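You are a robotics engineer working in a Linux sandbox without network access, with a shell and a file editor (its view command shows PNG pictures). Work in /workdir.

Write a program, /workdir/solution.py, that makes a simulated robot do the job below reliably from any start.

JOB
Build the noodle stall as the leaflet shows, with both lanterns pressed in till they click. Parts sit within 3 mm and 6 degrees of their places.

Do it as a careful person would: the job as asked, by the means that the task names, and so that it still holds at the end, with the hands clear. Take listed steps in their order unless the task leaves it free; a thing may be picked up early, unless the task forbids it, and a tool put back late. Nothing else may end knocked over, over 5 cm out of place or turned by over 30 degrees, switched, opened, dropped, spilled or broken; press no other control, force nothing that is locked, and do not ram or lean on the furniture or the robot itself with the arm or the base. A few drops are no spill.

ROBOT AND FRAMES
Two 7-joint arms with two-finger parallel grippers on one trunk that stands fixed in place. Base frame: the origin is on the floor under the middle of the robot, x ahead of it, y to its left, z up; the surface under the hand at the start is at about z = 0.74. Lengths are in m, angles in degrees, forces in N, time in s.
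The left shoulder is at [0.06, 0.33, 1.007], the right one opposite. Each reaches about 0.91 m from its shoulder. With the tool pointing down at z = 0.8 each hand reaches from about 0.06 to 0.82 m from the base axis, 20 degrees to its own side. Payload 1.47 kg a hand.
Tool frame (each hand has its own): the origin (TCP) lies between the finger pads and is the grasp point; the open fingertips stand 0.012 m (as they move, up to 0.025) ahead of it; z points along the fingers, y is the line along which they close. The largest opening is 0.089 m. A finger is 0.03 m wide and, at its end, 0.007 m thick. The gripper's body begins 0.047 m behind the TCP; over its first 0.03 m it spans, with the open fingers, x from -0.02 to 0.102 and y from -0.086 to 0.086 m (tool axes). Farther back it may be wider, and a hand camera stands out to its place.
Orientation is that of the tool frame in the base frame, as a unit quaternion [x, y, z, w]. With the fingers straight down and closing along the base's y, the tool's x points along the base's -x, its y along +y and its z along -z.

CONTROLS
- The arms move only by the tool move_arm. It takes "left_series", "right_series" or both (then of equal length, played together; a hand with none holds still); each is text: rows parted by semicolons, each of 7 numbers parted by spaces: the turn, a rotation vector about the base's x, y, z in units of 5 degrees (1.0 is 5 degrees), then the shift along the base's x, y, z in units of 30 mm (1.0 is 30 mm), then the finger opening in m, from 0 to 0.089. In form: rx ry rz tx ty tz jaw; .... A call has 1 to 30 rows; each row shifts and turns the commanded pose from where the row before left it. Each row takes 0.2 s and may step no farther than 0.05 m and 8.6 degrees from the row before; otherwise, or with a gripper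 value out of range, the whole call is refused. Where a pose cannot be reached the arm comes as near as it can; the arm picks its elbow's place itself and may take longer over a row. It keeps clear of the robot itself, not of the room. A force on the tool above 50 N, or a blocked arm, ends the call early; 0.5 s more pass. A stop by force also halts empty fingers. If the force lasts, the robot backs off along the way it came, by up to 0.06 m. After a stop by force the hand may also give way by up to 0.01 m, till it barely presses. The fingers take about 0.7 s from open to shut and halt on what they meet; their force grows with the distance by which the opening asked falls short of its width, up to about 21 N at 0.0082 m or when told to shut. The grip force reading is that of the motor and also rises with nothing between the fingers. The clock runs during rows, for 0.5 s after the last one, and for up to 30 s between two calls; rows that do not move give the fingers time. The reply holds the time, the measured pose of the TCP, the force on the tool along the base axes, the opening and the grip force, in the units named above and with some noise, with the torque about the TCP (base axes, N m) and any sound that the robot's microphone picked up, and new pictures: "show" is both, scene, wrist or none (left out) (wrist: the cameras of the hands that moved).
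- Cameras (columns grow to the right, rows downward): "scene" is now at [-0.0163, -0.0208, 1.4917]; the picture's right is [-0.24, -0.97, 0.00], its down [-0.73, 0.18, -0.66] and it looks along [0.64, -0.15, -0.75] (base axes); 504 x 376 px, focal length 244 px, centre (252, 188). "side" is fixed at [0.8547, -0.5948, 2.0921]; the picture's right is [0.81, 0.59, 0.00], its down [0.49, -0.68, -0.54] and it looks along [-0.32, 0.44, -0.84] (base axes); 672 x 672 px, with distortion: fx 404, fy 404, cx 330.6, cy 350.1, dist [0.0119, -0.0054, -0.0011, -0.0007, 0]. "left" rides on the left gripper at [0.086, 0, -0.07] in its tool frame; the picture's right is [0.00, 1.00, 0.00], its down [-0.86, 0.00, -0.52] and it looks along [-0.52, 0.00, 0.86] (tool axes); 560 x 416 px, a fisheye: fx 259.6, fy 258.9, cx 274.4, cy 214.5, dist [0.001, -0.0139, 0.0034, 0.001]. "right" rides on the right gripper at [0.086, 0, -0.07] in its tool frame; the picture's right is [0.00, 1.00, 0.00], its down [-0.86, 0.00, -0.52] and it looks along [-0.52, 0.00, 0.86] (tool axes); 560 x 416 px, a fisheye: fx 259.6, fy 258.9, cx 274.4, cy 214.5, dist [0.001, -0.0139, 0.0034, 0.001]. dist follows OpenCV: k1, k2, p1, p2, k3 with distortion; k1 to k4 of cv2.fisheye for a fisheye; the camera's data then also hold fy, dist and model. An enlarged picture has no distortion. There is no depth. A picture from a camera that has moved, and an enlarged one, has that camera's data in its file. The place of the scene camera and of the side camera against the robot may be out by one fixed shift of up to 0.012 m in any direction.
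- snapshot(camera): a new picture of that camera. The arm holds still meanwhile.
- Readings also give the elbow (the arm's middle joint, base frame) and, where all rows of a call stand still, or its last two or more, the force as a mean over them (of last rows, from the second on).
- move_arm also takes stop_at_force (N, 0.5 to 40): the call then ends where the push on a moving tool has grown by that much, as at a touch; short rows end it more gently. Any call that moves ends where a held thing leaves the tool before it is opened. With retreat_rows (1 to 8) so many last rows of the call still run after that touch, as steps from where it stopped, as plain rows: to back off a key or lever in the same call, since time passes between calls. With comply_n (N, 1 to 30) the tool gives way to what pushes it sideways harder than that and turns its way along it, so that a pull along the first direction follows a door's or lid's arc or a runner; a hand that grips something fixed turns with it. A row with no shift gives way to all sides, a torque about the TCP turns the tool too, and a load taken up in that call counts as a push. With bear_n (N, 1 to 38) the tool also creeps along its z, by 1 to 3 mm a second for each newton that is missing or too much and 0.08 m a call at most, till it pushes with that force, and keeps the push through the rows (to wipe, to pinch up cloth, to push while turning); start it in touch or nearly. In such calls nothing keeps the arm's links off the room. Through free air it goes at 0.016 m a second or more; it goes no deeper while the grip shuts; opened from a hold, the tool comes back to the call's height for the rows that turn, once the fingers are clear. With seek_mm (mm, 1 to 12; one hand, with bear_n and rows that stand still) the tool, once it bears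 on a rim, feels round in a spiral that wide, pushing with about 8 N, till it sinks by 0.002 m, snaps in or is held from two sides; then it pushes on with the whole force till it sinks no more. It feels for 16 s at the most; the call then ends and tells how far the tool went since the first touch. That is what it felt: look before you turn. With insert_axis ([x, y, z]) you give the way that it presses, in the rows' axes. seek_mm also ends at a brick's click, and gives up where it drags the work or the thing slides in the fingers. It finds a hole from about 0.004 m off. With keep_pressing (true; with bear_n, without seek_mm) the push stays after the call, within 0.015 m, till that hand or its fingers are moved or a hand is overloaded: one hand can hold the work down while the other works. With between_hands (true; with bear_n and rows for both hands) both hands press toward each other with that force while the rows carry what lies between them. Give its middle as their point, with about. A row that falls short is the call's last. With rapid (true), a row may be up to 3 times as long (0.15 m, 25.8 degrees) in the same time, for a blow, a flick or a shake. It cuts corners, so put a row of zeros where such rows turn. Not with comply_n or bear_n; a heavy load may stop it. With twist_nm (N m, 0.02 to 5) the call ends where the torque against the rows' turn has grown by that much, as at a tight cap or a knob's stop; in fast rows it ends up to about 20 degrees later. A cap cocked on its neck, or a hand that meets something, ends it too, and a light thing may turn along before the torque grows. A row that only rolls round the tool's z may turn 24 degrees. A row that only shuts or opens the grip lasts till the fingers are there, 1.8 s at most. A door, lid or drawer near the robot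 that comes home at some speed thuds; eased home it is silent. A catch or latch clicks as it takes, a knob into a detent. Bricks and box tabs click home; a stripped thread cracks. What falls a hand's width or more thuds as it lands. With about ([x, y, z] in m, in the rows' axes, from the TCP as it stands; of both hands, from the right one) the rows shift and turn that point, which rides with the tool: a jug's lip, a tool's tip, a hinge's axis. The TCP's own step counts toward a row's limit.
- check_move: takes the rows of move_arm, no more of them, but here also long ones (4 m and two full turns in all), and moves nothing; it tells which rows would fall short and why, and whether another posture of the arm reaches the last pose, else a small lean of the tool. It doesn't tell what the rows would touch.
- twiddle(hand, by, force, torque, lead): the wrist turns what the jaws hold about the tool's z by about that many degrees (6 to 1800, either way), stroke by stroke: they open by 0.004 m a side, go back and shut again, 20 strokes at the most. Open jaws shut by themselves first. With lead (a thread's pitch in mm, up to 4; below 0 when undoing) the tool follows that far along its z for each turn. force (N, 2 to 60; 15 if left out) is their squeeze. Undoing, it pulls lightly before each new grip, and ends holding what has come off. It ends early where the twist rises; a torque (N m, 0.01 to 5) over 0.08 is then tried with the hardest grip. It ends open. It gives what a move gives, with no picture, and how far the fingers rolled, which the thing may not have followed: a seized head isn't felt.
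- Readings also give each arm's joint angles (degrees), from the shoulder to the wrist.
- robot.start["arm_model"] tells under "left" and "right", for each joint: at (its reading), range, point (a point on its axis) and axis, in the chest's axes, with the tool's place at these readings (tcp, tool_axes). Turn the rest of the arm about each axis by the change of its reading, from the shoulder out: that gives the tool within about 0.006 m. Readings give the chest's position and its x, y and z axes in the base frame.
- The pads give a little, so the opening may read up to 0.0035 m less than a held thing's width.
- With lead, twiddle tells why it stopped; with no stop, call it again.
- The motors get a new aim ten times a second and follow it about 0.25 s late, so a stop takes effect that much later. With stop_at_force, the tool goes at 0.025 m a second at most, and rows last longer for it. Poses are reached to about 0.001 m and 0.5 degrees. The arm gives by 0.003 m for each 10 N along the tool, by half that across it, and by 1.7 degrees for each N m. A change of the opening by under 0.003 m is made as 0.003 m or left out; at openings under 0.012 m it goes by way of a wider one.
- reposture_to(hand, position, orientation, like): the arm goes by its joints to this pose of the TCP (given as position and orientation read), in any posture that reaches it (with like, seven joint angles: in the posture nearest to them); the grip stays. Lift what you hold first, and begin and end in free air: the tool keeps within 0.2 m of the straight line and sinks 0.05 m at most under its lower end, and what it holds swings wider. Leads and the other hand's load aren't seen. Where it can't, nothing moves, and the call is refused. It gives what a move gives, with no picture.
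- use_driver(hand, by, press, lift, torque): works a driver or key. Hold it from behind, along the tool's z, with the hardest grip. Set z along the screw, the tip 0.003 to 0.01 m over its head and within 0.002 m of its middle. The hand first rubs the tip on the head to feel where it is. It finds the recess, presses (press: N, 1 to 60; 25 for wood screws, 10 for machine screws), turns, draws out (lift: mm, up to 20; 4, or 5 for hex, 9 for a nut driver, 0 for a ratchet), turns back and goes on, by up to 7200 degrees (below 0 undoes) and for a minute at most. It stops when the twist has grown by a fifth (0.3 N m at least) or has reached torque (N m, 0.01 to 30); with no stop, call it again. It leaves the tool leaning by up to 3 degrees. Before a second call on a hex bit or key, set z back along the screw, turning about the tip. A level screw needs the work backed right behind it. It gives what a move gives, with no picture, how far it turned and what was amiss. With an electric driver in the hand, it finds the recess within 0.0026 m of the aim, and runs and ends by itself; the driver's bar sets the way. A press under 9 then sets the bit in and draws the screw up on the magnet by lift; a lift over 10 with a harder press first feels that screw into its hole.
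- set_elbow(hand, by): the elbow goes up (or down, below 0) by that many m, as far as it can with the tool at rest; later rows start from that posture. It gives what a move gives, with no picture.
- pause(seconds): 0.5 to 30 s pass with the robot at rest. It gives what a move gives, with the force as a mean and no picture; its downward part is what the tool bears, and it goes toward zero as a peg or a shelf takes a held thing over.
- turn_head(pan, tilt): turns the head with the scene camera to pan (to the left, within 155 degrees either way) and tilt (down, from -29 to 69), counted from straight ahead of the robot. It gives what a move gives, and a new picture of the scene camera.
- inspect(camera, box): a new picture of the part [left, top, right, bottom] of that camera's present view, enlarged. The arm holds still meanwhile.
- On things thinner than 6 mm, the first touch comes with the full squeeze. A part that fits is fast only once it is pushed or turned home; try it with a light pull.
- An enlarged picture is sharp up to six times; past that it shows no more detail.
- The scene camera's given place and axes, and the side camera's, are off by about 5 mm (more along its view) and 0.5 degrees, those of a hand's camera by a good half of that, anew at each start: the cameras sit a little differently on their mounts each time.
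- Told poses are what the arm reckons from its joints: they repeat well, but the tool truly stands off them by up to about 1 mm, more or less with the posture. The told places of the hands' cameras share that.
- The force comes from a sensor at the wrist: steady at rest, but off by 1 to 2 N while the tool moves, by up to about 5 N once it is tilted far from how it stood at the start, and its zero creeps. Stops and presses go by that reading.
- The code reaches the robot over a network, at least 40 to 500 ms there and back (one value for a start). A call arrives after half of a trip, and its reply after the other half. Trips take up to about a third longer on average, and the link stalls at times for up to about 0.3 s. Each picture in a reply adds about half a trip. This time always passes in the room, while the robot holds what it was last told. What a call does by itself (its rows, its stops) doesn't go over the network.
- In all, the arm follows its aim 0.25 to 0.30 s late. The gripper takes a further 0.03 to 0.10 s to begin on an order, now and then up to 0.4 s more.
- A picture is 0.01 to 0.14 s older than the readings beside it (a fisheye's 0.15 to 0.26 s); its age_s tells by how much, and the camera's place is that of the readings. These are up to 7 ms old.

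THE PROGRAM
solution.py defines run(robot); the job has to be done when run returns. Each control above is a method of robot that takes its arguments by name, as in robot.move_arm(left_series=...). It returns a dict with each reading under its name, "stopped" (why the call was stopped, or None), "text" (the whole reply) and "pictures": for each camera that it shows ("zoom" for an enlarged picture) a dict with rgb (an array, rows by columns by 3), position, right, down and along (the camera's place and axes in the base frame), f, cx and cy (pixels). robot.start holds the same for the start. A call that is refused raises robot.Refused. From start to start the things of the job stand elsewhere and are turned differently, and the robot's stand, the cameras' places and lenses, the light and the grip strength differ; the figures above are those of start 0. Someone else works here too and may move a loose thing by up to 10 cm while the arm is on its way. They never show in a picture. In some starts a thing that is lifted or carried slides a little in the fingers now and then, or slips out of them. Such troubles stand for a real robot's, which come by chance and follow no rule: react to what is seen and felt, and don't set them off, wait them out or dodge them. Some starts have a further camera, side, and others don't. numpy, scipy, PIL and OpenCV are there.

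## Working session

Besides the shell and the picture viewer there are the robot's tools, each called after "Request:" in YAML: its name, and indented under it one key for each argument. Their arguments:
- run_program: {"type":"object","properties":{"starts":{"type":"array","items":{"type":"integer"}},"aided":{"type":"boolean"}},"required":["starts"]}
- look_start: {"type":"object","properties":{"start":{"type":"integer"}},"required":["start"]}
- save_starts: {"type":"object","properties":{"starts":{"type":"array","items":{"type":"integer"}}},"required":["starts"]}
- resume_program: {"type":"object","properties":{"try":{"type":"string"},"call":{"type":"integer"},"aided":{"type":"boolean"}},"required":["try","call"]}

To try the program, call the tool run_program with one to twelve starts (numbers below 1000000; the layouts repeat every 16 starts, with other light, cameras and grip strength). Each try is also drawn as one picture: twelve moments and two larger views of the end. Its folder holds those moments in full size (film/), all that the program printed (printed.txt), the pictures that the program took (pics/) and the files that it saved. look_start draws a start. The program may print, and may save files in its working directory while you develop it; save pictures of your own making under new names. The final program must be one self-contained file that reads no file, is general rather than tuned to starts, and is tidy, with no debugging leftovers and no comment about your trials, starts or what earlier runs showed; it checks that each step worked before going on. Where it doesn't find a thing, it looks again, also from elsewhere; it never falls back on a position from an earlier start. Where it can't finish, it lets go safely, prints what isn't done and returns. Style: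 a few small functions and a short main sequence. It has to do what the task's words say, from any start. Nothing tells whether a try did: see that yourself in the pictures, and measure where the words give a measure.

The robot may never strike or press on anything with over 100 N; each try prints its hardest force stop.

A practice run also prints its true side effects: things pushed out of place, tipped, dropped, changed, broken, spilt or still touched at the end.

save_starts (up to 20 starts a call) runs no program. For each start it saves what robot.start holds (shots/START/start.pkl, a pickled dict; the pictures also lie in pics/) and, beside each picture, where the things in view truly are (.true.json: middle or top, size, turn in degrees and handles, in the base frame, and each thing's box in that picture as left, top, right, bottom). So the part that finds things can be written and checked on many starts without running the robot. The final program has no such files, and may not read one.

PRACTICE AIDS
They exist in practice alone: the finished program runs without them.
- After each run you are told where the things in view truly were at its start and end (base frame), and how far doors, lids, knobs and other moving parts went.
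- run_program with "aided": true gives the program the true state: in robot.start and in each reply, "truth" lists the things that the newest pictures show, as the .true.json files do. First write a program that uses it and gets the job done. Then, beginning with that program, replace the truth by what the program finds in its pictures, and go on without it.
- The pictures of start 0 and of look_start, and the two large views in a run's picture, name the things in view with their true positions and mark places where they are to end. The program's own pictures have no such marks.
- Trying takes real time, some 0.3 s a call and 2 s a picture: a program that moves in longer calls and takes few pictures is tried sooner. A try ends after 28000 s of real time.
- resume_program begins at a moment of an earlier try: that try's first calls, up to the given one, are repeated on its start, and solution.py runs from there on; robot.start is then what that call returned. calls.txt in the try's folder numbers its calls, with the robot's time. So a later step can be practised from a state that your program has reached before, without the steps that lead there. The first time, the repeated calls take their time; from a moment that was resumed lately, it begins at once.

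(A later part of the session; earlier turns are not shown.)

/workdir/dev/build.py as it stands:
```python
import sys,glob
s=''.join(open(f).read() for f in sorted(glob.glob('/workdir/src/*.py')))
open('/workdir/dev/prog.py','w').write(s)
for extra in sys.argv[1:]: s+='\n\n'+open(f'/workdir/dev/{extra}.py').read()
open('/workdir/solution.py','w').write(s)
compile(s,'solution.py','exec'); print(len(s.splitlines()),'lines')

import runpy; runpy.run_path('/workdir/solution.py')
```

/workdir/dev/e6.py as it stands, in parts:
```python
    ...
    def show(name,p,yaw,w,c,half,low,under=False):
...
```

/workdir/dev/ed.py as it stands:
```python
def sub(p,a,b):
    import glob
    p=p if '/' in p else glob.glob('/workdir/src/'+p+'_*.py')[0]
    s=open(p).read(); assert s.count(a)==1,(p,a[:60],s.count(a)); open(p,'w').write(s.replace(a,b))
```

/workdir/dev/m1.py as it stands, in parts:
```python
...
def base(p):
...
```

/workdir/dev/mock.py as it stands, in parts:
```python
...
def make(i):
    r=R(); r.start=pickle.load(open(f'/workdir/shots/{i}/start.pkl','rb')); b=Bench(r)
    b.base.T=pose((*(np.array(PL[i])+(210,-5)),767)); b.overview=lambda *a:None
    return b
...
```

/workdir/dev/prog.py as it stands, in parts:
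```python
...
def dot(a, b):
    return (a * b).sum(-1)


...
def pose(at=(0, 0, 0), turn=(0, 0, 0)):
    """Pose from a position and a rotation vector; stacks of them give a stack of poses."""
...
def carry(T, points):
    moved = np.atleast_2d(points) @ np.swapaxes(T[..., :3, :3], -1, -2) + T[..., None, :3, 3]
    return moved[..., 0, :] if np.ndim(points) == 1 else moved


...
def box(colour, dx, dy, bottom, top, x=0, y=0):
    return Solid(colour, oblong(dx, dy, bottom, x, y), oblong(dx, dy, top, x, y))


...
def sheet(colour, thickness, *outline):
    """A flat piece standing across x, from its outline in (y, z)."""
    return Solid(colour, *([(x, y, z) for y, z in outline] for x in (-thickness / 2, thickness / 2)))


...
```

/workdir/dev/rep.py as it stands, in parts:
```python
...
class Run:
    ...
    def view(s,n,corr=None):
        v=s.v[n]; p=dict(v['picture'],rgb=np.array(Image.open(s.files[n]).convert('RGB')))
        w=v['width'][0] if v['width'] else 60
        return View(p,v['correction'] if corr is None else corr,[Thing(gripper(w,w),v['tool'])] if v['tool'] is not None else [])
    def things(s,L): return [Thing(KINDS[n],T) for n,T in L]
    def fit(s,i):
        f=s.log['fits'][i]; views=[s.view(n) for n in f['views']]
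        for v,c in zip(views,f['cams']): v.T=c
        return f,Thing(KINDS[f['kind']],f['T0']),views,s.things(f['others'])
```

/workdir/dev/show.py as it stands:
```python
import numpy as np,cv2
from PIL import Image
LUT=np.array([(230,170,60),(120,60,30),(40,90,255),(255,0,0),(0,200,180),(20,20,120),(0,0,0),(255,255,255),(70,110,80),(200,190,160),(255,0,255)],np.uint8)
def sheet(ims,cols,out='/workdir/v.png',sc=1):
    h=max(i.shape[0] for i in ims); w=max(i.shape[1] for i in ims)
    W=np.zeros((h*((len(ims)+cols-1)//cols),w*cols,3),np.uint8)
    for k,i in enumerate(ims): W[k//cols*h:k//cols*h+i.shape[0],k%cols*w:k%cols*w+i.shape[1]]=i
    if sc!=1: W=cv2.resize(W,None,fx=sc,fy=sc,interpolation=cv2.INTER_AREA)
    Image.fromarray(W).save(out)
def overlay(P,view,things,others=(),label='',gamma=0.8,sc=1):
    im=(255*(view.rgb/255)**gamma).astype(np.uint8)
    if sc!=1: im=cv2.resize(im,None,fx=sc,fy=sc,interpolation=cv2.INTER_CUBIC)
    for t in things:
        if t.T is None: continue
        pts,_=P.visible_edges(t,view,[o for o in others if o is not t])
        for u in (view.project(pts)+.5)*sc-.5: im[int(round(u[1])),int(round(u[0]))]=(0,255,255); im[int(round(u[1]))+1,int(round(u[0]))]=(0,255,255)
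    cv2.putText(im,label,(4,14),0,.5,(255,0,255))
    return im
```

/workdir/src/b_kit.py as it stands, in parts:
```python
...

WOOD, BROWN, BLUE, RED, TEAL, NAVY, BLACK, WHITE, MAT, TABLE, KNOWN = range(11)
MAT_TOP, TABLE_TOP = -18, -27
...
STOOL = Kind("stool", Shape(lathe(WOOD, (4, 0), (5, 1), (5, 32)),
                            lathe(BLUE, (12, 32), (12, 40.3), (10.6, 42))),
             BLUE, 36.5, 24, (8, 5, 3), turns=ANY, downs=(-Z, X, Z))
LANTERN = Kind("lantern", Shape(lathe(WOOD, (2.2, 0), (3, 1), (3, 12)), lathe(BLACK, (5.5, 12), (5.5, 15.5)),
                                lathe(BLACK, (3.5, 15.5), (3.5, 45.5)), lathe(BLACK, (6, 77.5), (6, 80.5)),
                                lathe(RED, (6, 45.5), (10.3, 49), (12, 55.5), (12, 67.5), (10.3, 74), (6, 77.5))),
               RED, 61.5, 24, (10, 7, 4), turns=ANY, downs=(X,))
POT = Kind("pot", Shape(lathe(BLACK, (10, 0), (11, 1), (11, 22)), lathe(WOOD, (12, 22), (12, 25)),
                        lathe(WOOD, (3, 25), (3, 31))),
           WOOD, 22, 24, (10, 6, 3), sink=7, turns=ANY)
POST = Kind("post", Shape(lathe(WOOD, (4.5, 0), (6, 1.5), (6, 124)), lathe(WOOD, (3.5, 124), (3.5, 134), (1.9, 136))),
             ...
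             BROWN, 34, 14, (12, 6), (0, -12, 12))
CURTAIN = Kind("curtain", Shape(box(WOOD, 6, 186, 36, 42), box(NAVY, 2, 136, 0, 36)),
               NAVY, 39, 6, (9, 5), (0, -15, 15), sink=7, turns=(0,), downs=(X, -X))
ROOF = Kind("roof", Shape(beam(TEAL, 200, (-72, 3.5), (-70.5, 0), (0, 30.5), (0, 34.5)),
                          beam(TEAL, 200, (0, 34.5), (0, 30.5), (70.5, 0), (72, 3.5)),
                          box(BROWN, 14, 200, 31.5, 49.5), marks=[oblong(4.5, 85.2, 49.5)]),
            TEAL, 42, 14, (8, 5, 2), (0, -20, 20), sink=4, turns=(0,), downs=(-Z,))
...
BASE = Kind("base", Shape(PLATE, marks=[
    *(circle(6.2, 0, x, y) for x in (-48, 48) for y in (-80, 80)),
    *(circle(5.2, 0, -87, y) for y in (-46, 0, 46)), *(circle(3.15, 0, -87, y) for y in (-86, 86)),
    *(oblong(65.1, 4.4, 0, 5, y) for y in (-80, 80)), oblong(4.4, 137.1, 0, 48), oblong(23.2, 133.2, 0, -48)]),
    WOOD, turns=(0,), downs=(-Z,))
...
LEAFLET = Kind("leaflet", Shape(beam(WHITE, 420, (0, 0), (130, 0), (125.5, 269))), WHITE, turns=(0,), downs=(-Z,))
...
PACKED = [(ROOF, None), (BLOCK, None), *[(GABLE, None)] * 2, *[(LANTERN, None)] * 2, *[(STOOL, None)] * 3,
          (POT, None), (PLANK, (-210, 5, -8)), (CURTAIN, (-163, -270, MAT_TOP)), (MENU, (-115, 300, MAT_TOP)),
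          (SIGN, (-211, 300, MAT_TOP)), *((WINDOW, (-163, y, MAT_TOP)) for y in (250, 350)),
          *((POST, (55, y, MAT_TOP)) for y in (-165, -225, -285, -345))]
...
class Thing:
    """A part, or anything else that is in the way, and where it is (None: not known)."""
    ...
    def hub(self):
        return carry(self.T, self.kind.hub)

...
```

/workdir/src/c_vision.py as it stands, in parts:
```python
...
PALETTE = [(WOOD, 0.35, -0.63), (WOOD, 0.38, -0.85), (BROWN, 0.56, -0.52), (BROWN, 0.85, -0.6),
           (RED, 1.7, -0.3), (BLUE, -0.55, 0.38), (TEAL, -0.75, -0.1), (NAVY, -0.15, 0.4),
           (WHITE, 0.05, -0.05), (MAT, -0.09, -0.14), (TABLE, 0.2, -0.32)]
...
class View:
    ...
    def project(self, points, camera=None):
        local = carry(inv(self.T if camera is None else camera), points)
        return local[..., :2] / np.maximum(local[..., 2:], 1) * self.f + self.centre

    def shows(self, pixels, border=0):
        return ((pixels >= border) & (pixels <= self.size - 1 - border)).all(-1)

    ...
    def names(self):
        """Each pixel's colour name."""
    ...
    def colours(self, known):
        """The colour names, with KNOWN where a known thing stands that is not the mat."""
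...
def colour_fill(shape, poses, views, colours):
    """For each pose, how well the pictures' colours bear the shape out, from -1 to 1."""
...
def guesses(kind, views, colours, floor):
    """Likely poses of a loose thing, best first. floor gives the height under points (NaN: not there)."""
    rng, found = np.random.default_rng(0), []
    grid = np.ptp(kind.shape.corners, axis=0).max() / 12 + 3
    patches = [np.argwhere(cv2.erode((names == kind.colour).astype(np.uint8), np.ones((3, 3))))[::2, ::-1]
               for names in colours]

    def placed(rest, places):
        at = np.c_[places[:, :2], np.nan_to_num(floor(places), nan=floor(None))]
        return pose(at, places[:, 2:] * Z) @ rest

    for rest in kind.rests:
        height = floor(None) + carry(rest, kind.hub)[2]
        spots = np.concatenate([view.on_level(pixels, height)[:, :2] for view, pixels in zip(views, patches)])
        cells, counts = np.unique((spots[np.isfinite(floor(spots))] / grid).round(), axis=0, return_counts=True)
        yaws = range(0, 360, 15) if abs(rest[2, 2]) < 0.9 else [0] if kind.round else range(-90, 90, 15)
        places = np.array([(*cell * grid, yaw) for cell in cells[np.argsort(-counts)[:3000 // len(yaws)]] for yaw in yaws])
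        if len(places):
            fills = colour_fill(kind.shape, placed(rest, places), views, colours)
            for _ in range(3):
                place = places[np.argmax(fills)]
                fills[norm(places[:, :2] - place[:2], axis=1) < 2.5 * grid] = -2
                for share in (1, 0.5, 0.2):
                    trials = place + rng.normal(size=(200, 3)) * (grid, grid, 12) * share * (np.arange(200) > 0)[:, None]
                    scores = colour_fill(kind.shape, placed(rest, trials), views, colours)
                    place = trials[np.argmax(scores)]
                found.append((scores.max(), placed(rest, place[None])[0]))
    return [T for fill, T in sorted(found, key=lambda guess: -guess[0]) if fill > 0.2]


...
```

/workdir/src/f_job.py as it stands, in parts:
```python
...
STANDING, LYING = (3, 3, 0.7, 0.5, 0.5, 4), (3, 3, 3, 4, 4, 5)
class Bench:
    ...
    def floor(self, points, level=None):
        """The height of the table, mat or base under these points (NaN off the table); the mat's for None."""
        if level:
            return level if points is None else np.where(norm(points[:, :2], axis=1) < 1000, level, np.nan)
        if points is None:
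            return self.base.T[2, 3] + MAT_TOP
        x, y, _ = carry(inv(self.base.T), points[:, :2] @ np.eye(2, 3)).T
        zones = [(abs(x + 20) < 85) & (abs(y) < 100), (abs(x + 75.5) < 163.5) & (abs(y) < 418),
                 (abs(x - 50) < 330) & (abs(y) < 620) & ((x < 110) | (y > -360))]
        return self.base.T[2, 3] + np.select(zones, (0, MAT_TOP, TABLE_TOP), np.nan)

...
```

View /workdir/v.png

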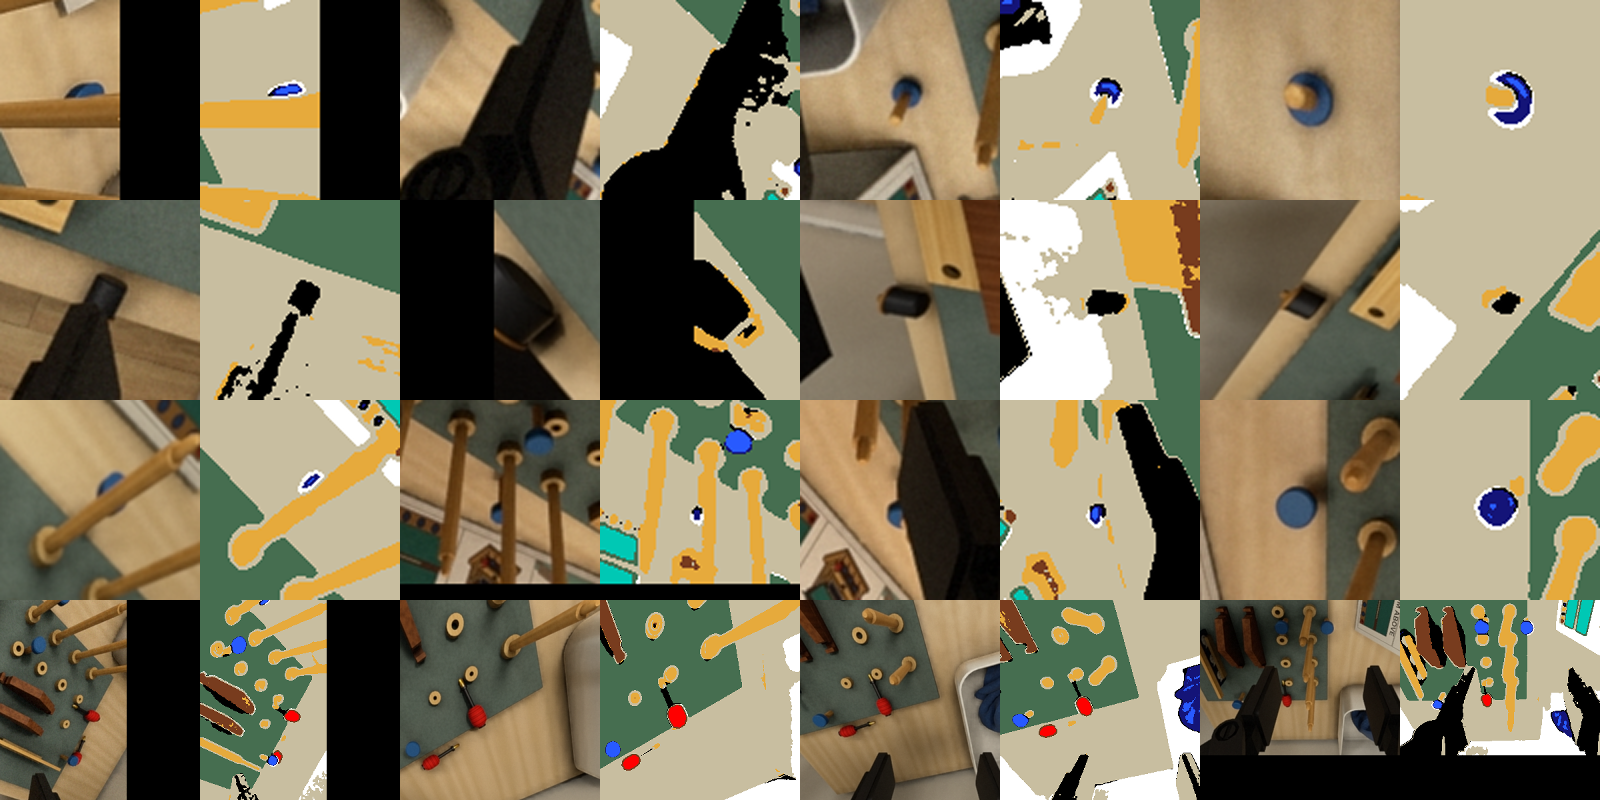

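```bash
cd /workdir/dev && cat > p.py <<'E'
from ed import sub
sub('b','WOOD, BROWN, BLUE, RED, TEAL, NAVY, BLACK, WHITE, MAT, TABLE, KNOWN = range(11)','WOOD, BROWN, BLUE, RED, TEAL, BLACK, WHITE, MAT, TABLE, KNOWN = range(10)')
sub('b','box(NAVY, 2, 136, 0, 36)),\n               NAVY,','box(BLUE, 2, 136, 0, 36)),\n               WOOD,')
sub('b','           WOOD, 22, 24, (10, 6, 3)','           (WOOD, BLACK), 22, 24, (10, 6, 3)')
sub('c','(NAVY, -0.15, 0.4)','(BLUE, -0.25, 0.25)')
sub('c','cv2.erode((names == kind.colour).astype','cv2.erode(np.isin(names, kind.colour).astype')
sub('f','''        return self.base.T[2, 3] + np.select(zones, (0, MAT_TOP, TABLE_TOP), np.nan)''','''        heights = self.base.T[2, 3] + np.select(zones, (0, MAT_TOP, TABLE_TOP), np.nan)
        if self.leaflet.T is not None:
            x, y, _ = carry(inv(self.leaflet.T), points[:, :2] @ np.eye(2, 3) + self.leaflet.T[2, 3] * Z).T
            heights[(x > 0) & (abs(y) < 210)] = np.nan
        return heights''')
sub('/workdir/dev/show.py','(20,20,120),','')
E
python3 p.py && python3 build.py debug && cat > t8.py <<'E'
from rep import *
import mock
for name in sys.argv[1:]:
    r=Run(name); b=mock.make(r.start%16); E=r.things(r.log['end']); b.base.T=[t for t in E if t.kind is BASE][0].T; b.leaflet.T=[t for t in E if t.kind is LEAFLET][0].T
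    print(name,'leaflet',(inv(b.base.T)@b.leaflet.T)[:3,3])
    views=[r.view(n) for n in r.log['finds'][0]['views']]
    for part,(_,rack) in zip(b.parts,PACKED): part.T=rack and b.base.T@pose(rack)
    for thing in b.parts:
        if thing.T is None:
            t0=time.time(); others=b.things(thing); colours=[v.colours(others) for v in views]; res=[]
            for thing.T in guesses(thing.kind,views,colours,b.floor)[:5]:
                s=fit(thing,views,others,LYING); f=colour_fill(thing.shape,thing.T[None],views,colours)[0]; res.append((s+f,s,f,thing.T))
            res.sort(key=lambda x:-x[0]); thing.T=res[0][3] if res else None
            print(thing.kind.name[:7],f'{time.time()-t0:.0f}s',' | '.join(f"{s:.2f}+{f:.2f} {carry(inv(b.base.T)@T,thing.kind.hub).round().astype(int)}" for _,s,f,T in res[:3]))
E
(python3 t8.py 012_start7 012_start12 > o1.txt & python3 t8.py 012_start0 012_start3 > o2.txt; wait; cat o1.txt o2.txt)
```

```text
1037 lines
012_start7 leaflet [155.  -31.5 -25.4]
roof 4s 0.88+0.49 [ 37 350  26] | 0.88+0.49 [ 37 350  26] | 0.88+0.49 [ 37 350  26]
counter 6s 0.95+0.40 [-80 158  25] | 0.95+0.40 [-80 158  25] | 0.39+0.19 [-83 149  -6]
gable b 5s 0.86+0.66 [-110 -225   16] | 0.80+0.66 [ -61 -225   16] | 0.79+0.65 [ -61 -226   16]
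gable b 5s 0.81+0.66 [ -61 -225   16] | 0.80+0.66 [ -61 -225   16] | 0.46+0.22 [ -84 -225  -13]
lantern 3s 0.74+0.63 [  -3 -408   -6] | 0.76+0.40 [ -99 -445  -16] | 0.40+0.19 [-100 -448  -16]
lantern 2s 0.76+0.41 [ -99 -445  -16] | 0.76+0.40 [ -99 -445  -16]
stool 5s 0.81+0.58 [  41 -439    9] | 0.65+0.41 [ 125 -171  -14]
stool 3s 0.65+0.41 [ 125 -171  -14] | 0.55+0.18 [168 -71  16]
stool 3s 0.55+0.18 [168 -71  16]
pot 4s 0.79+0.29 [ -19 -145    5] | 0.54+0.16 [ 167 -101    1] | 0.50+0.18 [ 168 -101    4]
012_start12 leaflet [182.2  -4.1 -25. ]
roof 3s 0.96+0.52 [ 25 331  25] | 0.95+0.52 [ 25 331  25] | 0.72+0.50 [ 34 335  25]
counter 5s 0.96+0.62 [-158  -27   24] | 0.96+0.61 [-158  -27   24] | 0.71+0.49 [-159   -8   24]
gable b 4s 0.85+0.58 [-110 -226   15] | 0.85+0.58 [-110 -226   15] | 0.79+0.57 [ -60 -226   15]
gable b 4s 0.79+0.57 [ -60 -226   15] | 0.79+0.57 [ -60 -226   15] | 0.76+0.57 [ -60 -225   15]
lantern 1s 0.72+0.50 [ -17 -404   -7]
lantern 1s 
stool 4s 0.83+0.60 [   6 -186   19] | 0.83+0.49 [-131 -391   18] | 0.79+0.36 [  88 -186   19]
stool 5s 0.81+0.50 [-131 -391   18] | 0.80+0.38 [  88 -186   19]
stool 4s 0.83+0.37 [  88 -186   19]
pot 6s 0.36+0.66 [-293  317   -6] | 0.38+0.42 [-284  322    4] | 0.60+0.13 [171 -69 -10]
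012_start0 leaflet [144.7 -75.1 -29.7]
roof 3s 0.90+0.28 [ 22 310  24] | 0.90+0.28 [ 23 310  23] | 0.64+0.29 [ 32 312  20]
counter 6s 0.91+0.77 [-134   27   24] | 0.91+0.77 [-134   27   24] | 0.54+0.26 [-147   28   -8]
gable b 6s 0.82+0.78 [-226 -205   17] | 0.82+0.78 [-226 -205   17] | 0.81+0.76 [ -79 -206   17]
gable b 5s 0.81+0.76 [ -79 -206   17] | 0.80+0.76 [ -79 -206   17] | 0.56+0.23 [-102 -193   -9]
lantern 3s 0.75+0.61 [-117 -320   -5] | 0.84+0.49 [  48 -442  -14] | 0.81+0.48 [  48 -442  -14]
lantern 2s 0.83+0.49 [  49 -442  -14] | 0.82+0.49 [  49 -442  -14]
stool 6s 0.80+0.63 [  -3 -247   21] | 0.80+0.47 [-122 -430   12] | 0.90+0.21 [ 103 -187   11]
stool 4s 0.86+0.49 [-122 -430   12] | 0.80+0.47 [-122 -430   12]
stool 3s 0.91+0.21 [ 103 -187   11] | 0.90+0.21 [ 103 -187   11]
pot 4s 0.74+0.44 [-257   21   -3] | 0.42+0.23 [-268   26  -15] | 0.40+0.23 [-268   26  -15]
012_start3 leaflet [179.3  12.5 -22.6]
roof 3s 0.87+0.59 [  4 275  26] | 0.87+0.59 [  4 275  26] | 0.87+0.59 [  4 275  26]
counter 5s 0.77+0.50 [-151    6   25] | 0.76+0.50 [-151    6   25] | 0.63+0.31 [-150    7   -8]
gable b 4s 0.73+0.65 [ -60 -224   18] | 0.69+0.60 [-204 -219   18] | 0.54+0.60 [-205 -226   18]
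gable b 3s 0.69+0.59 [-204 -220   18] | 0.68+0.59 [-204 -220   18] | 0.47+0.39 [-231 -217  -12]
lantern 2s 0.68+0.64 [ -97 -336   -4] | 0.64+0.57 [  27 -406   -4] | 0.34+0.28 [ -98 -338   -6]
lantern 1s 0.63+0.57 [  27 -406   -4]
stool 5s 0.79+0.46 [ 107 -270   11] | 0.71+0.46 [  -4 -244   20] | 0.72+0.33 [-114 -456  -14]
stool 4s 0.71+0.46 [  -4 -244   20] | 0.72+0.33 [-114 -456  -14]
stool 4s 0.72+0.33 [-114 -456  -14]
pot 5s 0.74+0.53 [-226 -335    5] | 0.62+0.29 [-232 -344   -5] | 0.48+0.27 [192 -15   8]
```

```bash
cd /workdir/dev && cat > t9.py <<'E'
from rep import *
import mock
ims=[]
for name,kind,ri,p in (('012_start7',STOOL,2,(143,-301)),('012_start12',LANTERN,0,(-115,-432)),('012_start12',POT,1,(-263,-130))):
    r=Run(name); b=mock.make(r.start%16); E=r.things(r.log['end']); b.base.T=[t for t in E if t.kind is BASE][0].T
    others=[t for t in E if t.kind is not kind or kind is LANTERN]
    views=[r.view(n) for n in range(12,20)]; colours=[v.colours(others) for v in views]
    pl=np.array([(p[0]+x,p[1]+y,a) for x in range(-20,21,3) for y in range(-20,21,3) for a in range(0,360,20)])
    T=b.base.T@pose(np.c_[pl[:,:2],pl[:,0]*0-27],pl[:,2:]*Z)@kind.rests[ri]; f=colour_fill(kind.shape,T,views,colours); t=Thing(kind,T[f.argmax()])
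    print(name,pl[f.argmax()],f.max(),b.floor(t.hub[None]),[round(colour_fill(kind.shape,t.T[None],[v],[c])[0],2) for v,c in zip(views,colours)], fit(t,views,others,LYING))
    row=[]
    for v,c in zip(views,colours):
        u=v.project(t.hub).astype(int)
        if v.shows(u):
            for im in (overlay(P,v,[t],others),LUT[c]):
                R_=50; im=cv2.copyMakeBorder(im,R_,R_,R_,R_,0); row.append(cv2.resize(im[u[1]:u[1]+2*R_,u[0]:u[0]+2*R_],(150,150),interpolation=cv2.INTER_CUBIC))
    ims+=(row+[np.zeros((150,150,3),np.uint8)]*10)[:10]
sheet(ims,10)
E
python3 t9.py
```

```text
012_start7 [ 144 -303  320] 0.16490469607954 [739.7] [np.float64(0.12), np.float64(0.0), np.float64(0.22), np.float64(0.27), np.float64(0.0), np.float64(0.0), np.float64(0.0), np.float64(0.0)] 0.8352941176470589
012_start12 [-120 -440  180] 0.10287592536386446 [740.1] [np.float64(-0.07), np.float64(0.26), np.float64(0.2), np.float64(0.0), np.float64(0.0), np.float64(0.0), np.float64(0.0), np.float64(0.17)] 0.7944444444444444
012_start12 [-274 -129  160] 0.1549306494873298 [740.1] [np.float64(0.09), np.float64(0.6), np.float64(0.0), np.float64(0.35), np.float64(0.01), np.float64(0.0), np.float64(0.06), np.float64(-0.07)] 0.7402597402597403
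```

View /workdir/v.png

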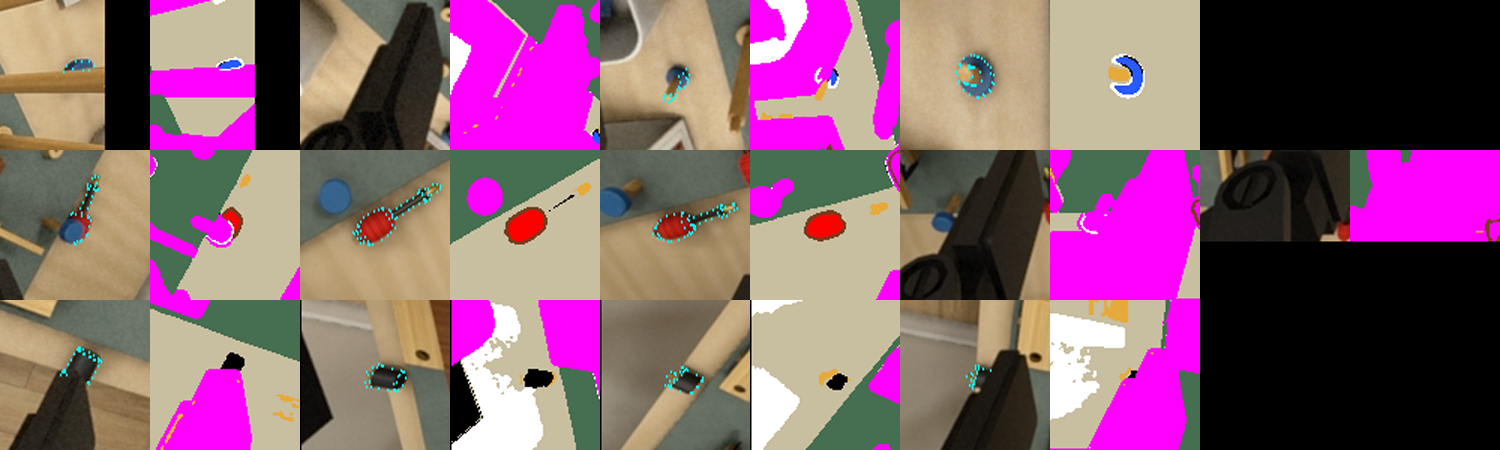

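```bash
cd /workdir/dev && cat > p.py <<'E'
from ed import sub
sub('c','''        names[np.isin(names, (MAT, TABLE)) & (smooth.max(2) < 25)] = BLACK
        names[(names == WHITE) & (smooth.max(2) < 70)] = BLACK
''','''        bright = smooth.max(2)
        dark = bright < np.maximum(cv2.blur(bright, (25, 25)) * 0.65, np.where(names == WHITE, 70, 28))
        names[dark & np.isin(names, (WHITE, MAT, TABLE))] = BLACK
''')
sub('c','weight += facing.sum(1)','weight += dot(facing, np.where(seen == KNOWN, 0.3, 1))')
sub('c','if fill > 0.2]','if fill > 0.15]')
sub('f','(abs(x - 50) < 330)','(abs(x - 50) < 335)')
E
python3 p.py && python3 build.py debug && (python3 t8.py 012_start7 012_start12 > o1.txt & python3 t8.py 012_start0 012_start3 > o2.txt; wait; cat o1.txt o2.txt | grep -v "^roof\|^gable\|^counter")
```

```text
1038 lines
012_start7 leaflet [155.  -31.5 -25.4]
lantern 3s 0.73+0.70 [  -3 -408   -6] | 0.77+0.66 [ -99 -445  -17] | 0.76+0.65 [ -99 -445  -16]
lantern 2s 0.76+0.65 [ -99 -445  -16] | 0.75+0.65 [ -99 -445  -17] | 0.37+0.15 [-100 -445  -16]
stool 5s 0.84+0.60 [  41 -439    9] | 0.70+0.52 [ 125 -171  -15] | 0.86+0.27 [ 143 -302  -23]
stool 5s 0.70+0.52 [ 125 -171  -15] | 0.87+0.28 [ 143 -302  -23] | 0.86+0.27 [ 143 -302  -23]
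stool 3s 0.86+0.27 [ 143 -302  -23] | 0.85+0.27 [ 143 -302  -23] | 0.84+0.27 [ 143 -302  -23]
pot 4s 0.79+0.45 [ -20 -144    5] | 0.58+0.32 [ 173 -107    3] | 0.57+0.28 [169 -69   2]
012_start12 leaflet [182.2  -4.1 -25. ]
lantern 3s 0.74+0.62 [ -17 -404   -7] | 0.77+0.45 [-120 -438  -16]
lantern 1s 0.81+0.45 [-120 -438  -16]
stool 6s 0.84+0.64 [   6 -185   19] | 0.81+0.61 [-131 -391   18] | 0.79+0.52 [  88 -186   19]
stool 5s 0.81+0.61 [-131 -391   18] | 0.81+0.50 [  88 -186   18] | 0.53+0.17 [-129 -432  -14]
stool 4s 0.82+0.50 [  88 -186   19] | 0.39+0.23 [ 174 -115  -14]
pot 4s 0.52+0.48 [-170   22   -9] | 0.45+0.43 [-284  320    4] | 0.36+0.46 [-171   11   -6]
012_start0 leaflet [144.7 -75.1 -29.7]
lantern 3s 0.74+0.68 [-117 -320   -5] | 0.82+0.59 [  48 -442  -14] | 0.80+0.59 [  48 -442  -14]
lantern 2s 0.83+0.59 [  48 -442  -14] | 0.81+0.60 [  48 -442  -14] | 0.41+0.19 [  50 -444  -16]
stool 5s 0.80+0.70 [  -3 -246   21] | 0.83+0.51 [-122 -430   12] | 0.90+0.37 [ 103 -187   11]
stool 4s 0.85+0.52 [-122 -430   12] | 0.80+0.49 [-122 -430   12] | 0.87+0.33 [ 103 -187   11]
stool 4s 0.93+0.33 [ 103 -187   11] | 0.88+0.33 [ 103 -187   11] | 0.87+0.32 [ 103 -187   12]
pot 5s 0.75+0.49 [-257   22   -4] | 0.36+0.36 [-283 -504   -4] | 0.41+0.18 [-253   20  -19]
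012_start3 leaflet [179.3  12.5 -22.6]
lantern 2s 0.68+0.73 [ -98 -336   -4] | 0.65+0.65 [  27 -406   -4] | 0.37+0.41 [-100 -338   -7]
lantern 2s 0.62+0.65 [  27 -406   -4] | 0.37+0.14 [  26 -409   -7] | 0.34+0.13 [  26 -409   -7]
stool 5s 0.83+0.56 [ 107 -270   11] | 0.71+0.59 [  -4 -244   20] | 0.75+0.48 [-115 -456  -13]
stool 5s 0.71+0.59 [  -4 -244   20] | 0.75+0.48 [-115 -456  -13] | 0.39+0.12 [  -9 -250   -6]
stool 3s 0.75+0.48 [-115 -456  -13]
pot 5s 0.82+0.58 [-226 -335    5] | 0.25+0.60 [-307  -15    4] | 0.19+0.63 [-301  -27   -8]
```

```bash
cd /workdir/dev && cat > t10.py <<'E'
from rep import *
ims=[]
for name in ('012_start7','012_start12','012_start0','012_start3'):
    r=Run(name); E=r.things(r.log['end']); t=[t for t in E if t.kind is ROOF][0]
    v=r.view(17); a,b=np.meshgrid(np.arange(-80,80,.8),np.arange(-110,110,.8)); p=carry(t.T,np.stack([a,b,34.5-abs(a)*31/72],-1).reshape(-1,3))
    im=cv2.remap(v.rgb,v.project(p).reshape(*a.shape,2).astype(np.float32),None,cv2.INTER_CUBIC); ims.append((255*(im.clip(0)/255)**.7).clip(0,255).astype(np.uint8))
r=Run('012_start0')
for n in (17,18):
    v=r.view(n); u=v.project(carry(r.true,(-160,300,30))).astype(int); im=cv2.copyMakeBorder(v.rgb.astype(np.uint8),140,140,140,140,0); ims.append(im[u[1]:u[1]+275,u[0]+30:u[0]+250])
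sheet(ims,6)
E
python3 t10.py; ls ../runs/00[2-8]*/pics/*zoom.png | wc -l
```

```text
127
```

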